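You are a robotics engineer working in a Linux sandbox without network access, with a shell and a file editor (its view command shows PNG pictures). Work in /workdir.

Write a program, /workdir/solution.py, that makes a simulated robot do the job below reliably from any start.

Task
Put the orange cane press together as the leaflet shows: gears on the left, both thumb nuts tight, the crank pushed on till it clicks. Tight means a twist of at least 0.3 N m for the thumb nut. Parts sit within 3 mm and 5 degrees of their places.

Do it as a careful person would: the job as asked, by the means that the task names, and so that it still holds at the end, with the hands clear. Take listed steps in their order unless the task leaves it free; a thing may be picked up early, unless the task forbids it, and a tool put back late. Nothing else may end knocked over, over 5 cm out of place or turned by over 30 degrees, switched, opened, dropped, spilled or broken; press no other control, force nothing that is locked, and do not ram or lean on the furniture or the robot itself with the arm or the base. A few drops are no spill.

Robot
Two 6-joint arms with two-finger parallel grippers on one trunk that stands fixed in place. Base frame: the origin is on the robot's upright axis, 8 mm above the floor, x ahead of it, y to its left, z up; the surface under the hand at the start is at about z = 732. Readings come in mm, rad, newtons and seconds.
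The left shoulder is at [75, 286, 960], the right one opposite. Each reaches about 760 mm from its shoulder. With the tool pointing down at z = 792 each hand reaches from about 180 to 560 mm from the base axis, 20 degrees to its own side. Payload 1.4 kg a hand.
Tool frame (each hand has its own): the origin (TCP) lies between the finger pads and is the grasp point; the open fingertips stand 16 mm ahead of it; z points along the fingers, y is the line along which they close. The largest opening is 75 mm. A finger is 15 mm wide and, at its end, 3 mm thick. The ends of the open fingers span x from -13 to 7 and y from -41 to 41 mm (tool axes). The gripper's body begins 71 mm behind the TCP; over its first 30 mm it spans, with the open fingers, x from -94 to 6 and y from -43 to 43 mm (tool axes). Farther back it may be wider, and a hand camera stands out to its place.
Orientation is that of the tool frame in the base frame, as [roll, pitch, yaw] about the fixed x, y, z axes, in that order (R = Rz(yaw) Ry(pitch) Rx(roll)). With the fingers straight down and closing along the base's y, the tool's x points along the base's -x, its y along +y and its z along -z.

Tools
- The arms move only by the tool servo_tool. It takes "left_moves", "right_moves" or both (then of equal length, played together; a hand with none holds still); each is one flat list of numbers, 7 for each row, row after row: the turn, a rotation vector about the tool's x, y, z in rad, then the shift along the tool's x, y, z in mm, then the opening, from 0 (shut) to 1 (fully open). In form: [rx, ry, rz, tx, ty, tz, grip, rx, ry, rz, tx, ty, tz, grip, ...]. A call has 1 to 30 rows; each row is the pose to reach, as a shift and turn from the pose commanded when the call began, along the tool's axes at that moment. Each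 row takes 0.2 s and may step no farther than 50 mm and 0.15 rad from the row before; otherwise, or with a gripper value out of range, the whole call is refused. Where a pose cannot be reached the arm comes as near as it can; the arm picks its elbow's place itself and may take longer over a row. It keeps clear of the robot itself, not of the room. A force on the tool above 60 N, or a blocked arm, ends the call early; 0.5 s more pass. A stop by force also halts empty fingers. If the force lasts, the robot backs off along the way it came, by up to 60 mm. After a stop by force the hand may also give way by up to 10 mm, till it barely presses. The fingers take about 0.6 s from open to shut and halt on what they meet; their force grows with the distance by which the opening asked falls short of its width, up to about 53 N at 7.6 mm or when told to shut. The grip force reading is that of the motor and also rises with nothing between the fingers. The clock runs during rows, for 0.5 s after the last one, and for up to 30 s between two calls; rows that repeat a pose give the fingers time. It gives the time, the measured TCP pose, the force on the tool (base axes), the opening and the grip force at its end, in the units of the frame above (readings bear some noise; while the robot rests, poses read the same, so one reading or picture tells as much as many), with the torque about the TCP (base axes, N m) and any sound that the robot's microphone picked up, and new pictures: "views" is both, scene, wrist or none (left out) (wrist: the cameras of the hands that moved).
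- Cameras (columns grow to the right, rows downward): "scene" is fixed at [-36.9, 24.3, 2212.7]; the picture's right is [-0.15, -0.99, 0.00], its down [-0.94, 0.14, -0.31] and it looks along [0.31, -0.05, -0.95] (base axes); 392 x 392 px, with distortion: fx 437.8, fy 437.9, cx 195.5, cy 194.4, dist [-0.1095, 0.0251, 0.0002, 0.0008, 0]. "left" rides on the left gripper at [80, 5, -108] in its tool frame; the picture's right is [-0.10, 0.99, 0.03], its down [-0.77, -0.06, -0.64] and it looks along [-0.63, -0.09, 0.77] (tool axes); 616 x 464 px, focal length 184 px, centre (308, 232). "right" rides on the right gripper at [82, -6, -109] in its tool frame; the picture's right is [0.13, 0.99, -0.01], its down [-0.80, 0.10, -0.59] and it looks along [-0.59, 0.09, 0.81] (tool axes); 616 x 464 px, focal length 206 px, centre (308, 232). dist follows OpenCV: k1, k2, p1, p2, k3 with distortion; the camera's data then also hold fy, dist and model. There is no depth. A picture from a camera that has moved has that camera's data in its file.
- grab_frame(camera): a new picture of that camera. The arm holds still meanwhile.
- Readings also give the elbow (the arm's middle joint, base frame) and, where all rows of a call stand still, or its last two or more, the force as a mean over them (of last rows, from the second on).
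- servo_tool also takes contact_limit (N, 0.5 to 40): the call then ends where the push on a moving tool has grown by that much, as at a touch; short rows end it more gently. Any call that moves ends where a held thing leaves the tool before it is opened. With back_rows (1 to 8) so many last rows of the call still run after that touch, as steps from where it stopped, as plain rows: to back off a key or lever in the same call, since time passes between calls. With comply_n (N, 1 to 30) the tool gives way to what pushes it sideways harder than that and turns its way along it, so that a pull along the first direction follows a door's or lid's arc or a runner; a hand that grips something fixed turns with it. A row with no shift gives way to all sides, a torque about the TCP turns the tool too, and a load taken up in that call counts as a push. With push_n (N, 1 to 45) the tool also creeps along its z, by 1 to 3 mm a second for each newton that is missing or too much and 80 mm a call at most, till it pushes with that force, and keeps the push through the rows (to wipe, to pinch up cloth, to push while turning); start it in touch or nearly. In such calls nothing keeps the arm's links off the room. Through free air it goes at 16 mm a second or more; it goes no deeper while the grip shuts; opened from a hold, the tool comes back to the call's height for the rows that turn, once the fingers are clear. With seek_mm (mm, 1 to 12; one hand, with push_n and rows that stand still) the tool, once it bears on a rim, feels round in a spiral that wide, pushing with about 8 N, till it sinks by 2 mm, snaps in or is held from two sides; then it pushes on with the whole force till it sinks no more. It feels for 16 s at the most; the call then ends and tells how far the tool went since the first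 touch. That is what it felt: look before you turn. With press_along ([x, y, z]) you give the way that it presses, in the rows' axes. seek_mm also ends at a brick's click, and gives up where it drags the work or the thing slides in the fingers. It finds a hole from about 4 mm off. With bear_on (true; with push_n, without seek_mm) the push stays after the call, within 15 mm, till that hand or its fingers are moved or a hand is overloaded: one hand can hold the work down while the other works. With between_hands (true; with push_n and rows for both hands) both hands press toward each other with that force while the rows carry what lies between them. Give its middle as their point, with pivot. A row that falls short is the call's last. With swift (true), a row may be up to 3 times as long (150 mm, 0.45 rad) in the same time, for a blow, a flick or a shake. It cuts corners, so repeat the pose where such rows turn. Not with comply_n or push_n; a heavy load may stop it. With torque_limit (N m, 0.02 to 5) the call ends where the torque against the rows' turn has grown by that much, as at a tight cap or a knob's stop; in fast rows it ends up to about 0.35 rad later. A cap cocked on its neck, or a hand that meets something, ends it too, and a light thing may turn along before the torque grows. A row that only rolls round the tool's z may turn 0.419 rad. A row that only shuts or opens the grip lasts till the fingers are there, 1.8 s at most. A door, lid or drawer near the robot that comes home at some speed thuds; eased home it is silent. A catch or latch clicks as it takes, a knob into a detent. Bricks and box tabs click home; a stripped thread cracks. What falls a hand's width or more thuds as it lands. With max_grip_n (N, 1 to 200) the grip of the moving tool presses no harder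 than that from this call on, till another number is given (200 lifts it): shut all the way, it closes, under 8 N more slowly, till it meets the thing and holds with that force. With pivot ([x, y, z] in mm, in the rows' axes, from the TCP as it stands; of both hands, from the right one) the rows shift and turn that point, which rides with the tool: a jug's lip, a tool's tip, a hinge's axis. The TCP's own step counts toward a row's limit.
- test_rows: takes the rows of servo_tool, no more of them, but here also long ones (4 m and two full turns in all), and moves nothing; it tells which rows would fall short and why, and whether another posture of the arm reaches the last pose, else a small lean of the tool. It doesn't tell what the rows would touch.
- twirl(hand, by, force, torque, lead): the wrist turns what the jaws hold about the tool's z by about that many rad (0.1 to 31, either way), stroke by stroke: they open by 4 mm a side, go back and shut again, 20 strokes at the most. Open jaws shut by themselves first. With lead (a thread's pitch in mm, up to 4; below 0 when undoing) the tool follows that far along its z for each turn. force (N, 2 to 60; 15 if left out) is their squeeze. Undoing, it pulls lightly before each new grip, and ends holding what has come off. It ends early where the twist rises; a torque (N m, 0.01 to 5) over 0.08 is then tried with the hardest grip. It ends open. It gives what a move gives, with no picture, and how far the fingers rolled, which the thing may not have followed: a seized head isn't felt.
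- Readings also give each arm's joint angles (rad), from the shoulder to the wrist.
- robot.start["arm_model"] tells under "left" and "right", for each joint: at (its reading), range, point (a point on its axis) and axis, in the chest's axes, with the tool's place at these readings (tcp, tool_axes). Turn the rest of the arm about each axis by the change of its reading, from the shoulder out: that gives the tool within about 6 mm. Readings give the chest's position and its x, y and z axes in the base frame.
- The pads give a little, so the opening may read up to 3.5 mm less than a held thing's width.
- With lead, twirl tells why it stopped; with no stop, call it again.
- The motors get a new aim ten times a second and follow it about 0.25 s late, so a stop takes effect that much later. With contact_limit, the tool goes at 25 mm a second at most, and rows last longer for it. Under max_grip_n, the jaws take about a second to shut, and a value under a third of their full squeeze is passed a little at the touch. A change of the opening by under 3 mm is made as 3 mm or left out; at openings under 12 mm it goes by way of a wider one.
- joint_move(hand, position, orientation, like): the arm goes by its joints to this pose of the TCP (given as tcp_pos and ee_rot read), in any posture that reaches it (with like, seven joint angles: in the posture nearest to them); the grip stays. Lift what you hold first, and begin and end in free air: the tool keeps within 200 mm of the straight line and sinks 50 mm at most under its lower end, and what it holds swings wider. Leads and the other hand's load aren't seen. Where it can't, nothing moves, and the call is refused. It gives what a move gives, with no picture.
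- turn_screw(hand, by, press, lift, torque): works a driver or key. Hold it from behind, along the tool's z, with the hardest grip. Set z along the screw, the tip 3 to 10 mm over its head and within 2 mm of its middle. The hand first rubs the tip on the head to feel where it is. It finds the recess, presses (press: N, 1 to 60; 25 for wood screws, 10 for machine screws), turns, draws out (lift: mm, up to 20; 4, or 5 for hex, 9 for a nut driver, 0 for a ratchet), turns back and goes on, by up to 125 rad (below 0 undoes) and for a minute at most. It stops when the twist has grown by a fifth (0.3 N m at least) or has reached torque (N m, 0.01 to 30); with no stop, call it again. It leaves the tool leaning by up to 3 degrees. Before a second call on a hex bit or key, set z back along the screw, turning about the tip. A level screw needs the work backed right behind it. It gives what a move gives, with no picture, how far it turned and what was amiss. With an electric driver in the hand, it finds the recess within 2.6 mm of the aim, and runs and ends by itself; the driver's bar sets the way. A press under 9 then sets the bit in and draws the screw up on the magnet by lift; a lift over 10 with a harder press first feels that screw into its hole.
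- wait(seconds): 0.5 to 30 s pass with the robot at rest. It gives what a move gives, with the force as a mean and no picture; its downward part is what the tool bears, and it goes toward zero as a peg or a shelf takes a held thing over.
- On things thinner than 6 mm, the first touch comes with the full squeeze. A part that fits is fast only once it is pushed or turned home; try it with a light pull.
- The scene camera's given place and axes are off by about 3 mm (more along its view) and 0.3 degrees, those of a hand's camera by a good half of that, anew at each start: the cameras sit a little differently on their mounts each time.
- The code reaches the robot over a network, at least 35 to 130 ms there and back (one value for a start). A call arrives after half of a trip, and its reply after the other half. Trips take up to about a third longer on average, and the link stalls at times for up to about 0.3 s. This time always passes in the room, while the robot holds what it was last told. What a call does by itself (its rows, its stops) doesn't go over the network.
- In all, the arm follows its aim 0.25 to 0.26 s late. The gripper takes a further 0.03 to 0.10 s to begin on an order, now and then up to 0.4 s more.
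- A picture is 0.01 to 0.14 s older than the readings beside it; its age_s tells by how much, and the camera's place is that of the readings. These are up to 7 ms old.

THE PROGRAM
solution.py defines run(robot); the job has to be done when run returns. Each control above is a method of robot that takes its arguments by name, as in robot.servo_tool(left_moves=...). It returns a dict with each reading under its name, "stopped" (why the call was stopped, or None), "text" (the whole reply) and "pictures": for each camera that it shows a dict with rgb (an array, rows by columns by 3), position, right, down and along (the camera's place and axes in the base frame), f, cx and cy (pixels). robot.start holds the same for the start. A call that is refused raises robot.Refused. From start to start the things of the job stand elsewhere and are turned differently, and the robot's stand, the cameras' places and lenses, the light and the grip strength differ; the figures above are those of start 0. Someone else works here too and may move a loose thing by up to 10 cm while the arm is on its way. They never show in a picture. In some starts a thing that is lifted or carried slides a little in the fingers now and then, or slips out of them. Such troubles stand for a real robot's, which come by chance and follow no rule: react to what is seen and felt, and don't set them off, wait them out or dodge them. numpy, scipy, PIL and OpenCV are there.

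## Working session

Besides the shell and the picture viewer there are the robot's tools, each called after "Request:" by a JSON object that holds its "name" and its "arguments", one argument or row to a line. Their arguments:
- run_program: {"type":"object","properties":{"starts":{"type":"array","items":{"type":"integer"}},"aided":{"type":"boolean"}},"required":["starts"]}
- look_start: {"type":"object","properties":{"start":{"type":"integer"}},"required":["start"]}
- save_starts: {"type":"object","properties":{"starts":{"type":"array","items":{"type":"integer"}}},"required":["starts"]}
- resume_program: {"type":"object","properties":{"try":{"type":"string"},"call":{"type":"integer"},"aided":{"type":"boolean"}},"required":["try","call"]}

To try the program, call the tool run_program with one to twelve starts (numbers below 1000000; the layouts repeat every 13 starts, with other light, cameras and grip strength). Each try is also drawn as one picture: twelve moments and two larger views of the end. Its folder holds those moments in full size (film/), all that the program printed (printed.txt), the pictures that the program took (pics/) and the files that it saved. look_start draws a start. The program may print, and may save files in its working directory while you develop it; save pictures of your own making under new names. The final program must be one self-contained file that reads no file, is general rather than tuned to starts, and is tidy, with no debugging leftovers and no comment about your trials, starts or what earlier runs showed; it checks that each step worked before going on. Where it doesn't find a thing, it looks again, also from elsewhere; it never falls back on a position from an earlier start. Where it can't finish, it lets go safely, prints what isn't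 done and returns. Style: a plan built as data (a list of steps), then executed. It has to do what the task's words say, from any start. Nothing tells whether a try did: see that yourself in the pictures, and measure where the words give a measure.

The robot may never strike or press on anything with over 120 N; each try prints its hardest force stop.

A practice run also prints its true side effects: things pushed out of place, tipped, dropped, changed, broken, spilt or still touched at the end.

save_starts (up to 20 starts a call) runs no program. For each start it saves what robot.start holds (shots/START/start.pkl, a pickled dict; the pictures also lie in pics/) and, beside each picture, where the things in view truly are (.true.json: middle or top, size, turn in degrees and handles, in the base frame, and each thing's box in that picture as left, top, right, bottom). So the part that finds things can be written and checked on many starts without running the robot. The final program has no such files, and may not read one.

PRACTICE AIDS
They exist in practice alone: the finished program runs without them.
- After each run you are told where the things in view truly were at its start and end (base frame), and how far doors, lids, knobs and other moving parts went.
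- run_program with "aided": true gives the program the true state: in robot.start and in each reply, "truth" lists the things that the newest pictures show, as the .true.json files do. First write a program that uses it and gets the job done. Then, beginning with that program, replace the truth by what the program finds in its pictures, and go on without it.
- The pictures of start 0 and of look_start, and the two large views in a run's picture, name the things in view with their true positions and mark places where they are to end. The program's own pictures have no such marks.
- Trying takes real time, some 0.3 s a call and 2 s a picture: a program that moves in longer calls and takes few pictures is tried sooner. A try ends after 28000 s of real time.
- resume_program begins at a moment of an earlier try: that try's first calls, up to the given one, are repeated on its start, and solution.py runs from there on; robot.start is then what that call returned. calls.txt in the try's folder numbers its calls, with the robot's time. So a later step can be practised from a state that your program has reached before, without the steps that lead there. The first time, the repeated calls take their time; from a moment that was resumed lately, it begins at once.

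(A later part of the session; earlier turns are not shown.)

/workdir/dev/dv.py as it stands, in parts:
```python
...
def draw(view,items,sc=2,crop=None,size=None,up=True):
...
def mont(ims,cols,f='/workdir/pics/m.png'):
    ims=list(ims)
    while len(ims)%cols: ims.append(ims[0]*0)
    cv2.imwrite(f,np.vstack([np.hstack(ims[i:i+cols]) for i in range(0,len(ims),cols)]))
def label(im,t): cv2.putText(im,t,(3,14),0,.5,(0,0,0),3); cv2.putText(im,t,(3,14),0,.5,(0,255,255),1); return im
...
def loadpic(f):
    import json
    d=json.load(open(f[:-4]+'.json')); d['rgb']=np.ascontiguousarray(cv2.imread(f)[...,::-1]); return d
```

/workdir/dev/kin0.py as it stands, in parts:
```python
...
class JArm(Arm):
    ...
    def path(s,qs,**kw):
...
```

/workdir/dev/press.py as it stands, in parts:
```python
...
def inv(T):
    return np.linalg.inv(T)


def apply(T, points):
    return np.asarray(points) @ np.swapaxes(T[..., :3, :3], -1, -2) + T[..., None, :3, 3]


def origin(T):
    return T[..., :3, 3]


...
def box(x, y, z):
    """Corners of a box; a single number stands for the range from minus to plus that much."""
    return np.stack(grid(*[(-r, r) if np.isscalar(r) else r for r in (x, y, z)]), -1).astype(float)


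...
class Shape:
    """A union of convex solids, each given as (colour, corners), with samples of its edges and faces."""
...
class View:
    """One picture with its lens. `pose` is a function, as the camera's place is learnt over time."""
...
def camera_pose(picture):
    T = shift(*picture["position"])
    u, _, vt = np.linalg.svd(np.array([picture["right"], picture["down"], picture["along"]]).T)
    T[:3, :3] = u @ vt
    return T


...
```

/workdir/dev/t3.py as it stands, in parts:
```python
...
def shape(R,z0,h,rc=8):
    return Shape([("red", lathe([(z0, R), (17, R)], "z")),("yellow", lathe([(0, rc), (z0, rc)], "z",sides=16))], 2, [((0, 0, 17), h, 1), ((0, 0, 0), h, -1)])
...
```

```bash
cd /workdir && ls runs | tail -5 && ls runs/041_start160 runs/041_start160/film | head -40; cat runs/041_start160/printed.txt | sort | uniq -c; cd dev && python3 t147.py 2>&1 | head -70
```

```text
039_start147
039_start150
039_start151
040_start150
041_start160
runs/041_start160:
calls.txt
film
film.png
pics
printed.txt
solution.py

runs/041_start160/film:
00_0s.png
01_15s.png
02_22s.png
03_39s.png
04_78s.png
05_88s.png
06_95s.png
07_108s.png
08_122s.png
09_137s.png
10_158s.png
11_180s.png
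      1 Not done: left brass bearing, right brass bearing, green gear roller, left white bearing, right white bearing, blue gear roller, left black bearing, right black bearing, top plate, left thumb nut, right thumb nut, crank
     24 left brass bearing: the brass bearing is out of reach
[242.36 -30.72 742.01] 59.90119564883068
left 209 37.0 [-0.22  0.13 -0.97] 0.3 2.0 7.8 [[3, 10, 25, 25, 12], [6, 25, 25, 25, 25], [-3, 25, 25, 25, 25]]
None
l 8 23.0 [0.3 0.5] cam [-0.4 -0.7] inf [1.2 0.9 1.4 1.2 2.1 2.3]
l 9 23.0 [0.3 0.5] cam [0.4 0.7] inf [ 1.3  1.3  1.   1.4  2.  -0.7]
l 12 23.0 [0.2 0.4] cam [-0.5 -0.8] inf [1.1 0.8 1.6 1.  1.9 2.2]
l 13 23.0 [0.2 0.4] cam [0.5 0.8] 0.4 0grip-shelf:-19 0wrist-shelf:-22 1grip-shelf:-33
l 16 23.0 [0.1 0.2] cam [-0.5 -0.8] inf [1.1 0.7 1.8 0.8 1.8 2.1]
l 17 23.0 [0.1 0.2] cam [0.5 0.8] 0.2 0grip-shelf:-20 0wrist-shelf:-5 1grip-shelf:-26
l 20 23.0 [0.  0.1] cam [-0.5 -0.9] inf [1.  0.6 1.9 0.6 1.7 2. ]
l 21 23.0 [0.  0.1] cam [0.5 0.9] 0.2 0grip-shelf:-21 1grip-shelf:-15
l 24 23.0 [-0.  -0.1] cam [-0.5 -0.9] 0.6 0grip-frame:-6 0cam-shelf:0 1grip-frame:-6
l 25 23.0 [-0.  -0.1] cam [0.5 0.9] 0.2 0grip-shelf:-17 1grip-shelf:-3
l 28 23.0 [-0.1 -0.2] cam [-0.5 -0.8] 0.4 0grip-frame:-5 0wrist-frame:-2 1grip-frame:-6
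l 29 23.0 [-0.1 -0.2] cam [0.5 0.8] 0.2 0grip-shelf:-9
l 32 23.0 [-0.2 -0.4] cam [-0.5 -0.8] 0.4 0grip-frame:-5 0grip-juice :-3 0wrist-frame:-12 1grip-frame:-5
l 33 23.0 [-0.2 -0.4] cam [0.5 0.8] 0.3 0grip-shelf:-0 1grip-frame:2 1cam-frame:-3
l 36 23.0 [-0.3 -0.5] cam [-0.4 -0.7] 0.7 0grip-frame:-16 0grip-juice :-9 0wrist-frame:-25 1grip-frame:-12 1wrist-frame:-10
l 37 23.0 [-0.3 -0.5] cam [0.4 0.7] 0.6 0grip-frame:3 0cam-frame:-7 1grip-frame:-5 1cam-frame:-9
l 200 37.0 [-0.5  0.3] cam [ 0.7 -0.4] inf [ 1.   1.   1.2  1.4  1.3 -2.8]
l 201 37.0 [-0.5  0.3] cam [-0.7  0.4] inf [ 0.9  1.6 -0.   2.1  1.4  0.3]
l 204 37.0 [-0.4  0.2] cam [ 0.8 -0.5] inf [ 1.   0.9  1.5  1.2  1.4 -2.7]
l 205 37.0 [-0.4  0.2] cam [-0.8  0.5] inf [0.9 1.2 0.9 1.4 1.4 0.4]
l 208 37.0 [-0.2  0.1] cam [ 0.8 -0.5] inf [ 1.1  0.7  1.7  0.9  1.5 -2.6]
l 209 37.0 [-0.2  0.1] cam [-0.8  0.5] 0.3
l 212 37.0 [-0.1  0. ] cam [ 0.9 -0.5] inf [ 1.1  0.6  1.9  0.6  1.5 -2.6]
l 213 37.0 [-0.1  0. ] cam [-0.9  0.5] 0.2 0cam-shelf:-8
l 216 37.0 [ 0.1 -0. ] cam [ 0.9 -0.5] inf [ 1.2  0.6  2.1  0.4  1.6 -2.5]
l 217 37.0 [ 0.1 -0. ] cam [-0.9  0.5] 0.2 0cam-shelf:-25
l 220 37.0 [ 0.2 -0.1] cam [ 0.8 -0.5] inf [ 1.2  0.5  2.3  0.1  1.8 -2.5]
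l 221 37.0 [ 0.2 -0.1] cam [-0.8  0.5] 0.2 0cam-shelf:-36
l 224 37.0 [ 0.4 -0.2] cam [ 0.8 -0.5] inf [ 1.3  0.5  2.4 -0.1  1.9 -2.5]
l 225 37.0 [ 0.4 -0.2] cam [-0.8  0.5] 0.3 0cam-shelf:-37 1grip-shelf:-3 1cam-shelf:-10
l 228 37.0 [ 0.5 -0.3] cam [ 0.7 -0.4] inf [ 1.3  0.6  2.5 -0.4  2.  -2.4]
l 229 37.0 [ 0.5 -0.3] cam [-0.7  0.4] 0.6 0grip-shelf:-5 0cam-shelf:-31 0wrist-shelf:-0 1grip-shelf:-15 1cam-shelf:-33
r 8 23.0 [0.3 0.5] cam [-0.4 -0.7] 0.6 0grip-shelf:-2 0cam-shelf:-15 0wrist-shelf:-2 1grip-shelf:-8 1cam-shelf:-31
r 9 23.0 [0.3 0.5] cam [0.4 0.7] inf [ 0.9  0.6  2.9 -0.9  1.5  3. ]
r 12 23.0 [0.2 0.4] cam [-0.5 -0.8] 0.2 0cam-shelf:-21 1grip-shelf:0 1cam-shelf:-9
r 13 23.0 [0.2 0.4] cam [0.5 0.8] inf [ 1.   0.4  2.7 -0.5  1.6  3. ]
r 16 23.0 [0.1 0.2] cam [-0.5 -0.8] 0.1 0grip-frame:-5 0cam-shelf:-15
r 17 23.0 [0.1 0.2] cam [0.5 0.8] inf [ 1.   0.4  2.6 -0.1  1.6  3. ]
r 20 23.0 [0.  0.1] cam [-0.5 -0.9] 0.1 0grip-frame:-5 0cam-shelf:-5 1grip-frame:-3
r 21 23.0 [0.  0.1] cam [0.5 0.9] inf [1.  0.4 2.4 0.2 1.6 3. ]
r 24 23.0 [-0.  -0.1] cam [-0.5 -0.9] 0.2 0grip-frame:-6 0wrist-frame:-2 1grip-frame:-6
r 25 23.0 [-0.  -0.1] cam [0.5 0.9] inf [1.  0.5 2.2 0.5 1.6 3. ]
r 28 23.0 [-0.1 -0.2] cam [-0.5 -0.8] 0.2 0grip-frame:-5 0wrist-frame:-27 1grip-frame:-6
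r 29 23.0 [-0.1 -0.2] cam [0.5 0.8] inf [1.  0.6 2.  0.8 1.6 3. ]
r 32 23.0 [-0.2 -0.4] cam [-0.5 -0.8] 0.7 0grip-frame:-5 0grip-juice :-3 0wrist-frame:-25 1grip-frame:-5 1wrist-frame:-10
r 33 23.0 [-0.2 -0.4] cam [0.5 0.8] inf [1.  0.7 1.7 1.1 1.6 3. ]
r 36 23.0 [-0.3 -0.5] cam [-0.4 -0.7] inf [ 1.   1.3  0.9  1.5  1.6 -0.1]
r 37 23.0 [-0.3 -0.5] cam [0.4 0.7] inf [1.  0.9 1.5 1.3 1.6 3. ]
r 200 37.0 [-0.5  0.3] cam [ 0.7 -0.4] 1.5 0cam-blue g:-1 0wrist-frame:-10
r 201 37.0 [-0.5  0.3] cam [-0.7  0.4] 0.6 0grip-frame:-1 0grip-green :-6
r 204 37.0 [-0.4  0.2] cam [ 0.8 -0.5] 0.4 0grip-shelf:-10
r 205 37.0 [-0.4  0.2] cam [-0.8  0.5] 0.3 0grip-green :-6 0wrist-frame:2
r 208 37.0 [-0.2  0.1] cam [ 0.8 -0.5] 0.2 0grip-shelf:-24
r 209 37.0 [-0.2  0.1] cam [-0.8  0.5] 0.2 0wrist-frame:-14
r 212 37.0 [-0.1  0. ] cam [ 0.9 -0.5] 0.1 0grip-shelf:-35 1grip-shelf:-9
r 213 37.0 [-0.1  0. ] cam [-0.9  0.5] 0.1 0cam-shelf:-9 0wrist-frame:-3
r 216 37.0 [ 0.1 -0. ] cam [ 0.9 -0.5] 0.1 0grip-shelf:-33 1grip-shelf:-20
r 217 37.0 [ 0.1 -0. ] cam [-0.9  0.5] 0.1 0cam-shelf:-26
r 220 37.0 [ 0.2 -0.1] cam [ 0.8 -0.5] 0.2 0grip-shelf:-36 0wrist-shelf:-9 1grip-shelf:-32
r 221 37.0 [ 0.2 -0.1] cam [-0.8  0.5] 0.2 0cam-shelf:-37
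r 224 37.0 [ 0.4 -0.2] cam [ 0.8 -0.5] 0.3 0grip-shelf:-37 0cam-shelf:-2 0wrist-shelf:-34 1grip-shelf:-36
r 225 37.0 [ 0.4 -0.2] cam [-0.8  0.5] 0.3 0cam-shelf:-36 1grip-shelf:-3 1cam-shelf:-10
r 228 37.0 [ 0.5 -0.3] cam [ 0.7 -0.4] 0.6 0grip-shelf:-37 0grip-thumb :-1 0cam-shelf:-17 0wrist-shelf:-37 1grip-shelf:-37 1wrist-shelf:-10
r 229 37.0 [ 0.5 -0.3] cam [-0.7  0.4] 0.6 0grip-shelf:-5 0cam-shelf:-34 1grip-shelf:-15 1cam-shelf:-36
[-2.58 -1.53  0.04 -1.53  0.04 -2.06] [3.01 2.06 3.05 1.53 3.11 2.06]
```

View /workdir/runs/041_start160/film.png

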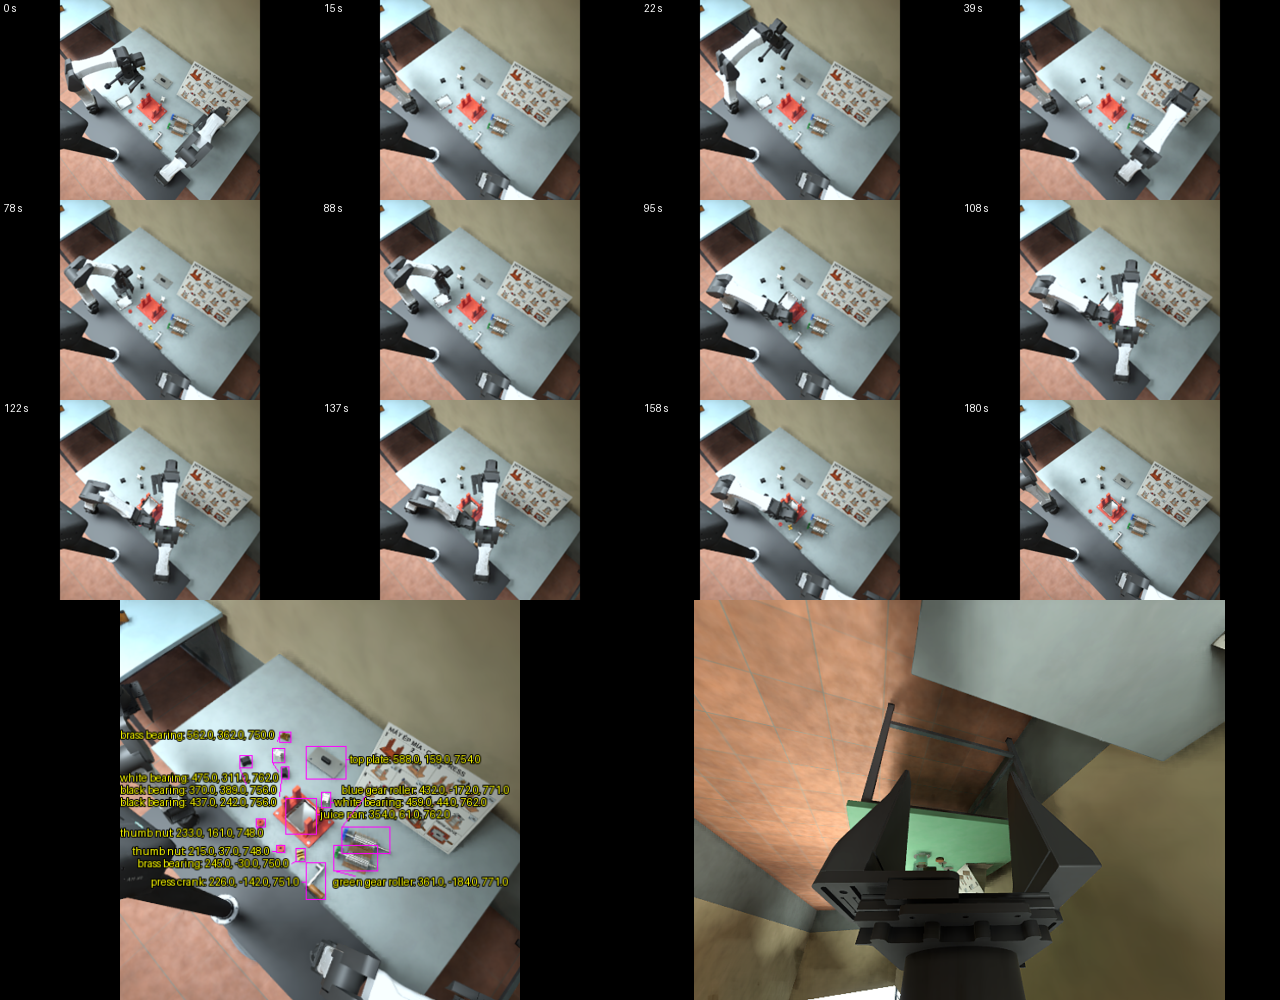

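```bash
cd /workdir && cat dev/dv.py dev/ovn.py; ls runs/038_start147/raw | wc -l; ls runs/038_start147/raw/*.png | sed 's/.*\///' | sort -n | head -30 | tr '\n' ' '
```

```text
import types,io,press,pickle,glob,time,sys,os
os.environ['OPENBLAS_NUM_THREADS']='1'
from press import *
np.set_printoptions(precision=2,suppress=True,linewidth=200)
def draw(view,items,sc=2,crop=None,size=None,up=True):
    im=cv2.resize((255*(view.rgb[...,::-1]/255.)**0.8).astype(np.uint8),None,fx=sc,fy=sc,interpolation=cv2.INTER_CUBIC); first=None
    for k,it in enumerate(items):
        sh,T=it[:2]; C=inv(view.pose())@T; e=sh.edges_seen(origin(inv(C)),2000); P=apply(C,e[:,0])
        if len(it)>2 and isinstance(it[2],list): P=P[in_sight(np.zeros(3),P,it[2])]
        uv=view.project(P); uv=uv[(P[:,2]>10)&view.contains(uv)]
        if first is None: first=uv
        for p in uv: cv2.circle(im,tuple(np.round(((p+.5)*sc-.5)*16).astype(int)),12,(255,0,255) if k==0 else (255,255,0),-1,cv2.LINE_AA,4)
    if crop and len(first):
        c=(first.min(0)+first.max(0))/2; r=max((first.max(0)-first.min(0)).max()/2+crop,25)
        im=cv2.warpAffine(im,np.array([[1,0,(r-c[0])*sc],[0,1,(r-c[1])*sc]]),(int(2*r*sc),)*2)
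    if size: im=cv2.resize(im,size,interpolation=cv2.INTER_AREA)
    return np.ascontiguousarray(im[::-1,::-1]) if view.distortion is None and up else im
def mont(ims,cols,f='/workdir/pics/m.png'):
    ims=list(ims)
    while len(ims)%cols: ims.append(ims[0]*0)
    cv2.imwrite(f,np.vstack([np.hstack(ims[i:i+cols]) for i in range(0,len(ims),cols)]))
def label(im,t): cv2.putText(im,t,(3,14),0,.5,(0,0,0),3); cv2.putText(im,t,(3,14),0,.5,(0,255,255),1); return im
def centre(w,t): return apply(w.body(t),[t.kind.shape.centre])[0]
def terr(w,t,truth):
    c=centre(w,t); m=[x for x in truth if t.kind.name in x['name']]
    if not m: return None,None
    x=min(m,key=lambda x:norm(c-x['centre'])); return c-x['centre'],(heading(t.pose())/DEG-x['yaw']+45)%90-45

class Pk(pickle.Pickler):
    def persistent_id(s,o):
        if isinstance(o,Kind): return o.name
        if isinstance(o,types.SimpleNamespace) or type(o).__name__=='Proxy': return 'robot'
def save(o,f): Pk(open(f,'wb')).dump(o)
def load(f,robot=None):
    u=pickle.Unpickler(open(f,'rb')); K={k.name:k for k in vars(press).values() if isinstance(k,Kind)}; K['robot']=robot
    class U(pickle.Unpickler):
        def persistent_load(s,n): return K[n]
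    o=U(open(f,'rb')).load(); w=o[0] if isinstance(o,tuple) else o; W=getattr(w,'world',w)
    if not hasattr(W.arms[0],'partner'):
        W.arms[0].partner,W.arms[1].partner=W.arms[::-1]
        for a in W.arms: a.tried=[]
        for t in W.things: t.home=t.grip=None
        if W is not w: w.out=[w.busy] if w.busy else []
    if not hasattr(W,'trust'): W.trust=np.ones(AREA_X.shape)
    for t in W.things:
        if not hasattr(t,'refits'): t.refits=0; t.last_hold=None
    return o
def loadpic(f):
    import json
    d=json.load(open(f[:-4]+'.json')); d['rgb']=np.ascontiguousarray(cv2.imread(f)[...,::-1]); return d
from dv import *
def near(r,n,k):
    d=glob.glob(f'/workdir/runs/{r}*')[0]; fs=sorted(int(os.path.basename(f)[:-4]) for f in glob.glob(f'{d}/ov/*')); return [cv2.imread(f'{d}/ov/{f}.jpg') for f in fs if f>=n][:k]
ims=[]
for a in sys.argv[1:]:
    if '_' in a: r=a.replace('_','_start')
    else: ims+=near(r,int(a.split('+')[0]),int((a+'+1').split('+')[1]))
c=min(len(ims),3) if len(ims)<=6 else 4 if len(ims)<=12 else 6; s=min(520,1500//c)
mont([cv2.resize(i,(s,s),interpolation=cv2.INTER_AREA) for i in ims],c)
218
7.png 9.png 11.png 13.png 15.png 19.png 21.png 23.png 25.png 29.png 35.png 38.png 39.png 41.png 42.png 47.png 48.png 55.png 56.png 59.png 60.png 74.png 78.png 83.png 85.png 90.png 93.png 100.png 106.png 110.png 
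```

```bash
cd /workdir && cat src/p6*.py
```

```text
# ------------------------------------------------------------------------------------ the world

UNSEEN, LIKELY, FAIR, SURE = -1.0, 0.36, 0.4, 0.55
CELL = 4
AREA_X, AREA_Y = np.meshgrid(np.arange(120, 1040, CELL), np.arange(-700, 700, CELL), indexing="ij")
TABLE_MIDDLE = dark_shape(50, box((260, 760), 480, (-1, 0)))


def overall(ratings):
    return np.mean([rating for rating in ratings if rating > UNSEEN] or UNSEEN)


def depth_in(region):
    """How far each cell lies inside the region."""
    return CELL * cv2.distanceTransform(region.astype(np.uint8), cv2.DIST_L2, 5)


def around(T, radius):
    return np.hypot(AREA_X - T[0, 3], AREA_Y - T[1, 3]) < radius


def cell(points):
    """Column and row of points in the maps of the table."""
    return (points[..., 1::-1] - (AREA_Y[0, 0], AREA_X[0, 0])) / CELL


def stencil(points):
    """A filter that answers where the plan of these points is filled and its surroundings are not."""
    half = int(np.abs(points[:, :2]).max() / CELL) + 7
    cells = np.round(points[:, 1::-1] / CELL).astype(np.int32) + half
    filled = np.zeros((2 * half + 1,) * 2)
    filled[cells[:, 1], cells[:, 0]] = 1
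    around = np.abs(depth_in(1 - cv2.fillConvexPoly(0 * filled, cv2.convexHull(cells), 1)) - 14) < 7
    return filled / filled.sum() - 0.8 * around / around.sum()


class World:
    """All that is known of the table, the things on it and the arms."""

    def __init__(self, belief, arms, scene_picture):
        self.belief, self.arms = belief, arms
        self.table = Table(belief)
        self.size = belief.add([1.0], spread(0.04))
        self.scene_camera = belief.add(camera_pose(scene_picture), twist_spread((2.5, 2.5, 5), 0.3 * DEG))
        self.things, self.frame = [], None
        self.table_top, self.trust = np.ones(AREA_X.shape, np.uint8), np.ones(AREA_X.shape)

    @property
    def scale(self):
        return self.size.value[0]

    def sized(self, T, power=1):
        """A pose of the design at the size of this press."""
        return scaling(self.scale**power) @ T @ scaling(self.scale**-power)

    def resize(self, kind):
        return scaling(self.scale if kind.scaled else 1)

    def body(self, thing):
        return thing.pose() @ self.resize(thing.kind)

    def scene_view(self, picture):
        stances = [(arm, arm.q, arm.width) for arm in self.arms]

        def blockers():
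            return [(SHELF, np.eye(4), 5)] + [(shape, T, 10) for arm, q, width in stances for shape, T in arm.bodies(q, width)]

        return self.coloured(View(picture, lambda: self.scene_camera.value, [self.scene_camera], blockers))

    def hand_view(self, arm, picture):
        return self.coloured(arm.view(picture))

    def coloured(self, view):
        view.learn_colours(view.cover([(TABLE_MIDDLE, self.table.pose())]) & self.open_pixels(view))
        return view

    def open_pixels(self, view):
        """The pixels that neither the robot nor a known thing fills."""
        bodies = [body[:2] for body in view.blockers()] + [(thing.kind.bulk, self.body(thing)) for thing in self.things]
        return 1 - cv2.dilate(view.cover(bodies), np.ones((3, 3)))

    def blockers(self, view, subject):
        """What may hide the subject, as (shape, pose in the camera, margin)."""
        things = [(thing.kind.shape, self.body(thing), 0.3) for thing in self.things if thing is not subject]
        return [(shape, inv(view.pose()) @ T, margin) for shape, T, margin in view.blockers() + things]

    def observe(self, view, thing, least=LIKELY):
        """Fits a thing to a view and gives the fit's rating. Learns from the fit if it is at least that good."""
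        def in_camera():
            return inv(view.pose()) @ thing.pose()

        shape, C, resize, bodies = thing.kind.shape, in_camera(), scaling(self.scale), self.blockers(view, thing)
        outline = Outline(view, shape, C @ resize, bodies, 250)
        if outline.share(C @ resize) < 0.12:
            return UNSEEN
        slope = self.belief.slope(lambda: np.r_[untwist(inv(C) @ in_camera()), math.log(self.scale)],
                                  view.unknowns + thing.unknowns() + [self.size])
        prior = slope @ self.belief.covariance @ slope.T + spread([0.1 + 0.15 / outline.pixels_per_mm] * 3,
                                                                  [0.15 / shape.radius] * 3, 0.3 / shape.radius / outline.pixels_per_mm)
        rough = search(lambda v, mm: outline.rate(C @ twist(v) @ resize, blur_for(mm * outline.pixels_per_mm)),
                       prior[:6, :6], shape.radius)
        edges = Outline(view, shape, C @ twist(rough) @ resize, bodies, 900).edges * np.array([self.scale] * 2 + [1] * 3)[:, None]
        if len(edges) < 12:
            return UNSEEN
        change, posterior = fit_edges(view, edges, C, np.r_[rough, 0], prior)
        fitted = C @ twist(change[:6]) @ scaling(self.scale * (1 + change[6]))
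        outline = Outline(view, shape, fitted, bodies, 400)
        if change @ inv(prior) @ change > 60 or not outline.share(fitted):
            return 0.0
        rating = outline.verdict(fitted)
        if rating >= least:
            self.belief.learn(slope, prior, change, posterior)
        return rating

    def slid(self, views, thing, slack):
        """The twist of a thing, within about the slack, that suits all the views together."""
        outlines, poses = [], [inv(view.pose()) @ thing.pose() for view in views]
        for view, C in zip(views, poses):
            outlines.append(Outline(view, thing.kind.shape, C @ scaling(self.scale), self.blockers(view, thing), 200))

        def rate(twists, mm):
            return sum(outline.rate(C @ twist(twists) @ scaling(self.scale), blur_for(mm * outline.pixels_per_mm))
                       for outline, C in zip(outlines, poses))

        return twist(search(rate, slack, thing.kind.shape.radius, 500))

    def best_fit(self, views, thing, allow, always=0):
        """Fits a thing after allowing for multiples of some error; a larger one has to pay by a better rating.

        Those over `always` are tried only in doubt. Tells whether any fit was good.
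        """
        start, best, found = self.belief.state(), -np.inf, None
        for multiple, price in ((0, 0.0), (8, 0.035), (18, 0.07)):
            if multiple <= always or UNSEEN < best < SURE:
                self.belief.restore(start)
                allow(multiple)
                ratings = [self.observe(view, thing, FAIR) for view in views]
                if overall(ratings) - price > best:
                    best, found = overall(ratings) - price, self.belief.state() if max(ratings) >= FAIR else None
        self.belief.restore(found or start)
        return found is not None

    def track(self, views, thing, slack):
        """Fits a thing that may have slid."""
        def allow(multiple):
            if multiple:
                thing.place.value = thing.place.value @ self.slid(views, thing, multiple**2 * slack)
            self.belief.loosen(thing.place, (9 if multiple else 1) * slack)

        return self.best_fit(views, thing, allow, 8)

    def take_bearings(self, view, arm):
        """Learns where an arm is from how its camera sees the frame."""
        self.best_fit([view], self.frame, lambda multiple: self.belief.loosen(arm.offsets, spread([0.06 * DEG * multiple] * 6)))

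    def top_view(self, views, masks, colour, height):
        """How much the views agree that the colour is there, for each cell at a height over the table."""
        cells = np.dstack([AREA_X, AREA_Y, np.full(AREA_X.shape, height)])
        total, count = 0.0, 0.3
        for view, mask in zip(views, masks):
            points = apply(inv(view.pose()) @ self.table.pose(), cells)
            uv = view.project(points)
            seen = sample(mask, uv) * (points[..., 2] > 50)
            total += seen * (1 - view.colour("table", uv) if colour == "other" else 1 + view.colour(colour, uv)) / 2
            count += seen
        return total / count

    def find_table_top(self, views):
        """The table top is the largest patch of its grey with the gaps closed; the leaflet hides a corner."""
        grey = self.top_view(views, [self.open_pixels(view) for view in views], "table", 0) > 0.45
        grey = cv2.morphologyEx(grey.astype(np.uint8), cv2.MORPH_OPEN, np.ones((7, 7)))
        _, patches, sizes, _ = cv2.connectedComponentsWithStats(grey)
        largest = (patches == 1 + sizes[1:, cv2.CC_STAT_AREA].argmax()).astype(np.uint8)
        hull = cv2.fillConvexPoly(0 * largest, cv2.convexHull(cv2.findNonZero(largest)), 1)
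        self.table_top = (depth_in(depth_in(1 - largest) < 150) > 160) & hull
        self.discover(views, LEAFLET, (depth_in(1 - self.table_top) > 40) & (AREA_X > origin(self.frame.pose())[0]))

    def likely_places(self, views, masks, kind, region, rests):
        """(merit, pose) pairs at which the plan of a thing matches the top views, best first."""
        found = []
        for rest in map(self.sized, rests):
            shape, T = kind.shape, rest @ self.resize(kind)
            points, _, colours = shape.faces
            layers = [("other", shape.skin)] + [(name, points[colours == name]) for name in np.setdiff1d(colours, PLAIN)]
            layers = [(name, apply(T, points)[apply(T, points)[:, 2] < 60]) for name, points in layers]
            tops = [self.top_view(views, masks, name, points[:, 2].mean()) for name, points in layers]
            for yaw in np.arange(0, max(kind.period, 0.1), 15 * DEG) - kind.period / 2:
                merit = region * np.mean([cv2.filter2D(top, -1, stencil(apply(turn("z", yaw), points)))
                                          for top, (_, points) in zip(tops, layers)], 0)
                for _ in range(3):
                    i = np.unravel_index(merit.argmax(), merit.shape)
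                    found.append((merit[i], shift(AREA_X[i], AREA_Y[i]) @ turn("z", yaw) @ rest))
                    merit[around(shift(AREA_X[i], AREA_Y[i]), 30)] = 0
        found.sort(key=lambda pair: -pair[0])
        return [pair for pair in found[:24] if pair[0] > max(0.6 * found[0][0], 0.05)]

    def rater(self, views, masks, kind, T):
        """A function that rates twists of the pose T, about the table's axes, in all views."""
        shape, resize, seen = kind.shape, self.resize(kind), []
        for view, mask in zip(views, masks):
            to_camera = inv(view.pose()) @ self.table.pose()
            middle = apply(to_camera @ T, [shape.centre])
            if middle[0, 2] > 50 and (shape.radius > 150 or view.contains(view.project(middle))[0]):
                outline = Outline(view, shape, to_camera @ T @ resize, (), 100, mask)
                seen.append((outline, to_camera @ shift(*origin(T)), min(1, 2 * outline.pixels_per_mm)))
        rest = shift(*-origin(T)) @ T @ resize
        whole = 0.3 + sum(weight * (0.25 + 0.75 * outline.share(C @ rest)) for outline, C, weight in seen)

        def rate(twists, mm):
            return sum((weight * outline.rate(C @ twist(twists) @ rest, blur_for(mm * outline.pixels_per_mm))
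                        for outline, C, weight in seen), np.zeros(len(twists))) / whole

        return rate

    def best_place(self, views, kind, region, rests):
        """The rating and the pose of what looks most like a thing of this kind that isn't known yet."""
        masks = [self.open_pixels(view) for view in views]
        slack = 3 + 0.04 * kind.shape.radius
        best, place = -1, None
        for merit, T in self.likely_places(views, masks, kind, region, rests):
            T = displaced(T, search(self.rater(views, masks, kind, T), spread(slack, slack, 0, 0, 0, 0.1), kind.shape.radius, 60))
            rating = merit / 2 + self.rater(views, masks, kind, T)(np.zeros((1, 6)), 0)[0]
            if rating > best:
                best, place = rating, T
        return best, place

    def discover(self, views, kind, region, rests=None):
        rating, place = self.best_place(views, kind, region, rests or kind.rests)
        if rating <= 0.2:
            return None
        self.things.append(Thing(kind, self.table, self.belief.add(place, self.lying(place))))
        return self.things[-1]

    def locate(self, views, thing, places, covariance):
        """Fits a thing to the views at each of these places and keeps the best one; the first is favoured."""
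        def tried(place, least=np.inf):
            self.belief.reset(thing.place, place, covariance(place))
            return overall([self.observe(view, thing, least) for view in views])

        ratings = [tried(place) + 0.06 * (k == 0) for k, place in enumerate(places)]
        return tried(places[np.argmax(ratings) if max(ratings) >= LIKELY else 0], LIKELY)

    def confirm(self, view, thing):
        """Looks for a thing at its place and, if in doubt, around it. Gives the rating of the better find."""
        kind, old = thing.kind, thing.place.value
        self.belief.loosen(thing.place, self.lying(old, 3, 0.08))
        rating = UNSEEN if thing.has_fallen else self.observe(view, thing, SURE)
        if rating >= SURE:
            return rating
        self.things.remove(thing)
        places = [self.best_place([view], kind, around(old, 130), [rest])[1] for rest in kind.rests + kind.falls]
        self.things.append(thing)
        return self.locate([view], thing, [old] + [place for place in places if place is not None], self.lying)

    def loose_things(self):
        return [thing for thing in self.things if thing.kind.grips and thing.carrier is self.table]

    def forget(self, thing):
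        self.things.remove(thing)
        self.belief.remove(thing.place)

    def hand_over(self, thing, carrier, place, covariance):
        thing.carrier = carrier
        self.belief.reset(thing.place, place, covariance)

    def find(self, kind):
        return [thing for thing in self.things if thing.kind is kind]

    def find_rest(self, views):
        """The rollers hide most of their rest, so it is looked for beside each of them."""
        masks = [self.open_pixels(view) for view in views]
        places = [roller.place.value @ shift(side * REST_SPACING, 0, -roller.place.value[2, 3])
                  for roller in self.find(GREEN) + self.find(BLUE) for side in (-1, 1)]
        if places:
            place = max(places, key=lambda T: self.rater(views, masks, REST, T)(np.zeros((1, 6)), 8)[0])
            self.things.append(Thing(REST, self.table, self.belief.add(place, self.lying(place))))

    @staticmethod
    def lying(T, mm=5.0, rad=0.12):
        """Covariance of a thing that lies on the table at about the pose T."""
        return twist_spread((mm, mm, mm * (0.04 + 0.006 * T[2, 3])), (rad / 40, rad / 40, rad), inv(T) @ shift(*origin(T)))
```

```bash
cd /workdir/dev && cat > tsh.py <<'E'
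from dv import *
import json
d='/workdir/runs/038_start147/raw'
sh=Shape([("dark",box((-140,178),450,(804,878)))],6)
ims=[]
fs=sorted(glob.glob(d+'/*.png'),key=lambda f:int(os.path.basename(f)[:-4]))
sc=[]
for f in fs:
    p=loadpic(f)
    if p['rgb'].shape[1]<600: continue
    C=camera_pose(p); P=apply(inv(C),np.array([(178,y,850) for y in range(-400,401,50)]))
    ok=(P[:,2]>20)&(np.abs(P[:,0]/P[:,2])<1.4)&(np.abs(P[:,1]/P[:,2])<1)
    sc.append((ok.sum(),os.path.basename(f),origin(C).round()))
sc.sort(key=lambda s:-s[0])
for s in sc[:25]: print(s)
E
python3 tsh.py
```

```text
(np.int64(16), '303.png', array([ 310.,  310., 1055.]))
(np.int64(16), '306.png', array([ 310.,  310., 1055.]))
(np.int64(16), '311.png', array([ 310.,  310., 1055.]))
(np.int64(14), '187.png', array([332., 349., 904.]))
(np.int64(14), '230.png', array([ 248., -228., 1068.]))
(np.int64(14), '233.png', array([ 248., -228., 1068.]))
(np.int64(14), '360.png', array([ 248., -228., 1060.]))
(np.int64(14), '363.png', array([ 248., -228., 1060.]))
(np.int64(13), '203.png', array([ 364.,  -30., 1100.]))
(np.int64(13), '206.png', array([ 364.,  -30., 1100.]))
(np.int64(13), '248.png', array([ 482., -275.,  913.]))
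(np.int64(13), '256.png', array([ 482., -274.,  915.]))
(np.int64(13), '259.png', array([ 223.,  282., 1055.]))
(np.int64(13), '262.png', array([ 223.,  282., 1055.]))
(np.int64(13), '267.png', array([ 223.,  282., 1055.]))
(np.int64(13), '334.png', array([ 363.,  -28., 1091.]))
(np.int64(13), '337.png', array([ 363.,  -28., 1091.]))
(np.int64(13), '386.png', array([ 359., -192., 1064.]))
(np.int64(13), '389.png', array([ 359., -191., 1064.]))
(np.int64(12), '110.png', array([ 286., -129., 1054.]))
(np.int64(12), '113.png', array([ 286., -129., 1054.]))
(np.int64(12), '220.png', array([467., 421., 918.]))
(np.int64(12), '226.png', array([464., 422., 919.]))
(np.int64(11), '25.png', array([ 206.,  -96., 1119.]))
(np.int64(11), '39.png', array([ 245.,  138., 1014.]))
```

```bash
cd /workdir/dev && cat > tsh.py <<'E'
from dv import *
d='/workdir/runs/038_start147/raw'
sh=Shape([("dark",box((-140,178),450,(804,878)))],6)
ims=[]
for n in (187,248,220,25):
    p=loadpic(f'{d}/{n}.png'); C=camera_pose(p)
    v=View(p,lambda C=C:C,[],lambda:[])
    ims.append(label(draw(v,[(sh,np.eye(4))],2,size=(740,557)),str(n)))
mont(ims,2)
E
python3 tsh.py
```

```text
(no output)
```

View /workdir/pics/m.png

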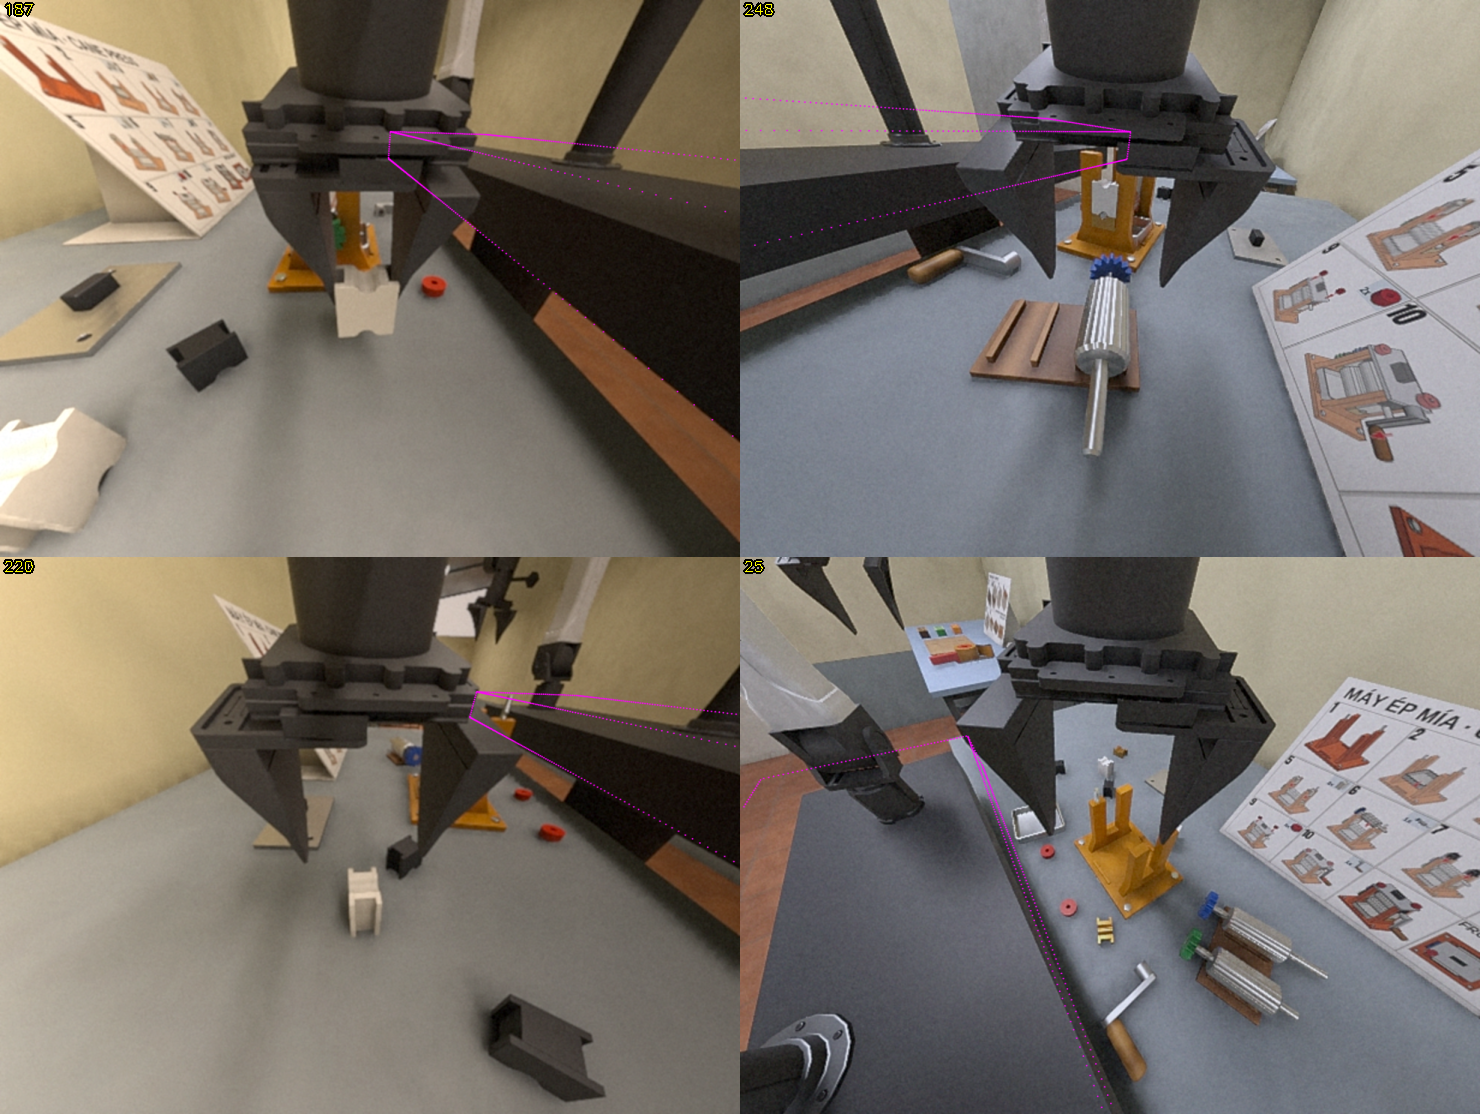

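```bash
cd /workdir && grep -h "^SHELF" dev/src_0*/p2* runs/*/solution.py | sort | uniq -c; grep -rn "SHELF\b" dev/*.py | grep -v "^dev/press" | head; grep -h -i -o ".\{60\}itself.\{60\}" runs/*/log.txt runs/*/printed.txt runs/*/calls.txt 2>/dev/null | sort | uniq -c | sort -rn | head; ls dev
```

```text
      4 SHELF = dark_shape(50, box((-140, 178), 450, (804, 878)), lathe([(862, 45), (2000, 45)], "z", (-60, 0), 8))
__pycache__
a.txt
b.txt
be0.py
build.py
c1.py
cal0.py
cfg.py
ck.py
ck2.py
ck3.py
ckf.py
ckv.pkl
ckv.py
ckv2.py
ckv3.pkl
ckv3.py
crop0.py
drift.py
drift2.py
dv.py
e1.py
ec.py
ed.py
fin.py
fr0.py
fr1.pkl
fr1.py
gm.py
gr0.py
harness.py
k0.py
kin0.py
lag.py
lay.py
lf.py
lg
mkobs.py
mkobs2.py
mont.py
obs014.pkl
obs019.pkl
ov.py
ovn.py
pa0.py
pf.py
pl.py
pl2.py
plf.py
posneg.pkl
press.py
pv.pkl
pv.py
rp.py
sh0.py
sm.py
src_033
src_036
src_040
sv.py
sv2.py
sv3.py
sw.py
t1.py
t147.py
t2.py
t3.py
t4.py
t5.py
t6.py
t7.py
t8.py
t9.py
te.py
tk.py
tsh.py
tv.py
tz.py
vis0.py
w0.pkl
w1.pkl
w10.pkl
w12.pkl
w2.pkl
w3.pkl
w4.pkl
w5.pkl
w6.pkl
w7.pkl
w8.pkl
w9.pkl
z1.py
z2.py
z3.py
zoom.py
```

```bash
cd /workdir && cat src/p7*.py
```

```text
# ------------------------------------------------------------------------------- moving a hand

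FULL_OPENING = 75
LIGHT_TOUCH = 11
MOST_BEND = 0.475
LEVERS = np.array([450, 450, 350, 250, 200, 130])
STIFFNESS = 1000 * np.array([80, 80, 80, 10, 10, 10])
ROWS_LATE = np.array([0.3, 0.3, 0.3, 1, 1, 1])
USUAL_DRAG = DEG * np.array([[-0.45, -1.25, -0.9, -0.72, -0.6, -0.6], [0.36, 1.15, 1.1, 0.65, 0.52, 0.52]])
JOINT_SETS = np.array(list(itertools.product((0.0, 1.0), repeat=6)))[1:]


class Setback(Exception):
    """Something did not go as meant; the step goes on from how things are now."""


def tolerance(x, y, z, degrees):
    return np.r_[x, y, z, np.ones(3) * degrees * DEG]


def paced(waypoints, mm):
    """Rows along joint waypoints that start and end gently, about `mm` apart."""
    q = np.array(waypoints)
    along = np.r_[0, np.cumsum(norm(np.diff(q, axis=0) * LEVERS))]
    at = along[-1] * (1 - np.cos(np.linspace(0, math.pi, math.ceil(along[-1] / mm) + 2)[1:])) / 2
    return np.stack([np.interp(at, along, joint) for joint in q.T], 1)


def subdivided(side, q, longest):
    """The rows after the first, cut up where they are more than so many plain rows long, and the pieces of each."""
    T = forward(side, q)
    steps = difference(T[1:], T[:-1])
    pieces = 1 + (np.maximum(norm(steps[:, :3]) / 45, norm(steps[:, 3:]) / 0.14) / longest).astype(int)
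    return np.vstack([np.linspace(a, b, n + 1)[1:] for a, b, n in zip(q, q[1:], pieces)]), pieces


class Hand(Arm):
    """Drives an arm. A joint stirs only once its aim leads by its drag (backwards, forwards).

    That drag and the `weight` of the load, which hangs at `load_point` in the tool frame, are learnt.
    Tool poses that were `tried` in a step are shunned for the rest of it.
    """

    def __init__(self, robot, side, belief):
        super().__init__(side, belief, robot.start, robot.start["pictures"][side])
        self.robot, self.aim, self.opening = robot, self.q, self.width
        self.drag, self.clicks = USUAL_DRAG.copy(), 0
        self.tried = []
        self.bear(0.0)

    def bear(self, weight, point=(0, 0, 0)):
        self.weight, self.weight_variance, self.load_point = weight, (0.5 * weight)**2, shift(*point)

    def picture(self):
        return self.robot.grab_frame(camera=self.side)["pictures"][self.side]

    def rest_here(self):
        """Sets the aim to where the arm is, so that it is known again."""
        self.aim = self.q
        T = forward(self.side, self.q)
        with contextlib.suppress(self.robot.Refused):
            self.take(self.robot.joint_move(hand=self.side, position=origin(T).tolist(),
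                                            orientation=Rotation.from_matrix(T[:3, :3]).as_euler("xyz").tolist()))

    def play(self, aims, openings=None, **limits):
        """Plays rows of joint aims and openings in mm. Tells whether they ran through without meeting a limit."""
        aims = np.clip(aims, np.maximum(JOINT_LOW, (-9, -9, STRETCHED + 0.03, -9, -9, -9)), JOINT_HIGH)
        aims, pieces = subdivided(self.side, np.vstack([self.aim, aims]), 1 if limits else 3)
        openings = np.repeat(np.clip(self.opening if openings is None else openings, 0 * pieces, FULL_OPENING), pieces)
        for first in range(0, len(aims), 30):
            chunk, grip = aims[first:first + 30], openings[first:first + 30]
            rows = untwist(inv(forward(self.side, self.aim)) @ forward(self.side, chunk))
            moves = np.c_[rows[:, 3:], rows[:, :3], grip / FULL_OPENING].ravel().tolist()
            reply = self.robot.servo_tool(**{self.side + "_moves": moves}, **(limits or {"swift": True}))
            self.take(reply)
            self.aim, self.opening = chunk[-1], grip[-1]
            self.clicks += bool(re.search("heard.*(snap|click)", reply["text"]))
            if reply["stopped"] or "out of reach" in reply["text"]:
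                self.partner.take(reply)
                self.partner.rest_here()
                self.rest_here()
                if limits:
                    return False
                raise Setback(f"the {self.side} arm stopped short: {reply['stopped'] or 'out of reach'}")
        return True

    def bend(self, q, force, point):
        """The lead of the aims at which a point that rides with the tool exerts a force."""
        return force @ jacobian(self.side, q, point)[:3] / STIFFNESS

    def band(self, q):
        """The leads between which the joints stick. Their drag grows as the arm reaches out."""
        growth = 1 + np.array([0, 0.5, 0.3, 0.45, 0, 0]) * (gravity_load(q)[1] - 0.95)
        return self.drag * growth + self.bend(q, self.weight * Z, self.load_point)

    def lead(self, q, direction=0.0):
        """How far the aims should lead for joints that move this way (-1 to 1)."""
        back, forth = self.band(q)
        return (back + forth) / 2 + 0.46 * (forth - back) * direction

    def grip(self, opening):
        self.play([self.q + self.lead(self.q)] * 3, opening)

    def release(self, spare):
        """Opens the fingers by that much, and takes the aims back just as the load goes."""
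        laden = self.q + self.lead(self.q)
        self.bear(0.0)
        self.play([laden] + [self.q + self.lead(self.q)] * 3, self.width + spare)

    def aims(self, path):
        steps = np.diff([self.q, *path, path[-1]], axis=0)
        leads = [self.lead(q, np.tanh(step / (0.005 * DEG))) for q, step in zip(path, steps)]
        return path + leads + ROWS_LATE * np.vstack([(steps[:-2] + steps[1:-1]) / 2, np.zeros(6)])

    def glide(self, waypoints, mm=35, opening=None):
        self.play(self.aims(paced([self.q, *waypoints], mm)), opening)

    def weigh(self, before):
        """Learns the weight of the load from how the joints trail after a move through free air."""
        moved = np.abs(self.q - before) > DEG
        surplus = (self.aim - self.q - self.lead(self.q, 1.08 * np.sign(self.q - before)))[moved]
        slope = self.bend(self.q, Z, self.load_point)[moved]
        self.weight_variance /= 1 + self.weight_variance * slope @ slope / (0.3 * DEG)**2
        self.weight += self.weight_variance * slope @ surplus / (0.3 * DEG)**2

    def line(self, *poses):
        """Joint waypoints for straight ways between tool poses."""
        return list(self.joints(np.vstack([between(A, B, 8) for A, B in zip(poses, poses[1:])])))

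    def slide(self, *poses, mm=12):
        self.glide(self.line(self.pose(), *poses), mm)

    def feel(self, poses):
        """Follows tool poses row by row, but stops at a light touch."""
        return self.play(self.aims(self.joints(np.array(poses))), contact_limit=LIGHT_TOUCH)

    def rub(self, poses, press, **limits):
        """Follows tool poses while the fingertips press down."""
        path = self.joints(np.vstack([poses, poses[-1:]]))
        return self.play(self.aims(path) + [self.bend(q, -press * Z, shift(z=PAD)) for q in path], **limits)

    def push(self, force, point):
        """Exerts a force, and no torque, at a point that rides with the tool."""
        way = np.linalg.solve(jacobian(self.side, self.q, point), np.r_[force, 0, 0, 0])
        bend = self.bend(self.q, force, point)
        self.play([self.q + self.lead(self.q, np.tanh(600 * way)) + bend / max(1, np.abs(bend).max() / MOST_BEND)] * 3)

    def arc(self, direction, point):
        """The one of the two shoulder joints that moves a point most nearly this way, as joint turns and way for each mm."""
        motion = jacobian(self.side, self.q, point)[:3, :2].T
        joint = np.abs(unit(motion) @ direction).argmax()
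        return np.eye(6)[joint] / (motion[joint] @ direction), motion[joint] / (motion[joint] @ direction)

    def swing(self, turns):
        """Turns joints slowly while the others stick, which is the truest move the arm can make."""
        return self.play(self.aims(np.linspace(self.q, self.q + turns, 9)[1:]), contact_limit=LIGHT_TOUCH)

    def pulse(self, turns):
        """Turns some joints a little by a short push past their drag."""
        q, direction = self.q, np.sign(turns)
        which, yielding = ((direction > 0).astype(int), np.arange(6)), np.array([0.6, 1.3, 1.2, 0.8, 0.5, 0.5])
        push = q + np.where(direction, self.band(q)[which] + turns / yielding, self.lead(q))
        self.play([push, push, q + turns + self.lead(q)])
        gone = (self.q - q) * direction
        missing = (np.abs(turns) - gone) / yielding * np.where(gone > 0.04 * DEG, 0.6, 1.0)
        self.drag[which] += direction * np.clip(missing, -0.4 * DEG, 0.3 * DEG)

    def settle(self, goal, within, point=np.eye(4), axes=np.eye(4), tries=8):
        """Brings a frame that rides with the tool to a goal, within a tolerance along the given axes."""
        weigh, drag = np.kron(np.eye(2), inv(axes[:3, :3])) / within[:, None], self.drag.copy()
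        for left in range(tries, -1, -1):
            error = weigh @ difference(goal, self.pose() @ point)
            miss = np.abs(error).max()
            if miss < 1 or not left:
                self.drag = self.drag if miss < 2 else (self.drag + 2 * drag) / 3
                return miss
            J = weigh @ jacobian(self.side, self.q, point)
            used = J.T * JOINT_SETS[:, :, None]
            turns = np.linalg.solve(used @ used.swapaxes(1, 2) + spread(0.15 * norm(J.T)), used @ error[:, None])[..., 0]
            scatter = JOINT_SETS * norm(J.T) * np.hypot(DEG * np.array([0.05, 0.08, 0.08, 0.06, 0.05, 0.05]), 0.15 * turns)
            self.pulse(np.clip(turns[np.hypot(norm(turns @ J.T - error), norm(scatter)).argmin()], -2 * DEG, 2 * DEG))
```

```bash
cd /workdir && head -c 900 dev/sh0.py; echo; grep -l "test_rows" dev/*.py runs/*/solution.py runs/*/calls.txt | head; grep -n "def bodies" -A14 src/p5*.py
```

```text
from dv import *
import t2
V=[]
for f in sorted(glob.glob('../runs/014_*/S.pkl')):
    D=pickle.load(open(f,'rb')); p=D['L'][0]['pic']; T=camera_pose(p); v=View(p,lambda T=T:T,[],None)
    lf=[t for t in t2.truth(int(f[-9:-6])%13) if 'leaflet' in t['name']]
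    v.L=shift(*lf[0]['centre'][:2],lf[0]['foot_top_z'][0])@turn('z',(lf[0]['yaw']+90)*DEG) if lf else None; V.append(v)
def val(sh,get,blur):
    s=0
    for v in V:
        if get(v) is not None: C=inv(v.pose())@get(v); s+=Outline(v,sh,C,(),300).rate(C[None],blur)[0]
    return s
def opt(make,p,get):
    p=np.array(p,float)
    for st,bl in ((16,4),(8,4),(8,2),(4,2),(2,1),(1,1)):
        b=val(make(*p),get,bl)
        for rep in range(3):
            for k in range(len(p)):
                for d in(-st,st):
                    q=p.copy();q[k]+=d; c=val(make(*q),get,bl)
                    if c>b:b,p=c,q
    print(p,b)
opt(lambda a,b,
runs/003_start0/solution.py
runs/003_start0/calls.txt
184:    def bodies(self, q, width):
185-        tool = self.pose(q)
186-        return [(gripper_shape(round(width)), tool), (self.camera_shape, tool),
187-                *zip(LINK_SHAPES, links(self.side, self.true_joints(q)))]
188-
189-    def forget_views(self):
190-        while self.old_strays:
191-            self.belief.remove(self.old_strays.pop())
192-
193-    def view(self, picture):
194-        """The view of a picture that this hand's camera has just taken."""
195-        self.q = inverse(self.side, camera_pose(picture) @ inv(self.lens))
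196-        self.old_strays.append(self.stray)
197-        q, width, q_other, width_other = self.q, self.width, self.partner.q, self.partner.width
198-        likeness = min(self.likeness(q), 0.97)
```

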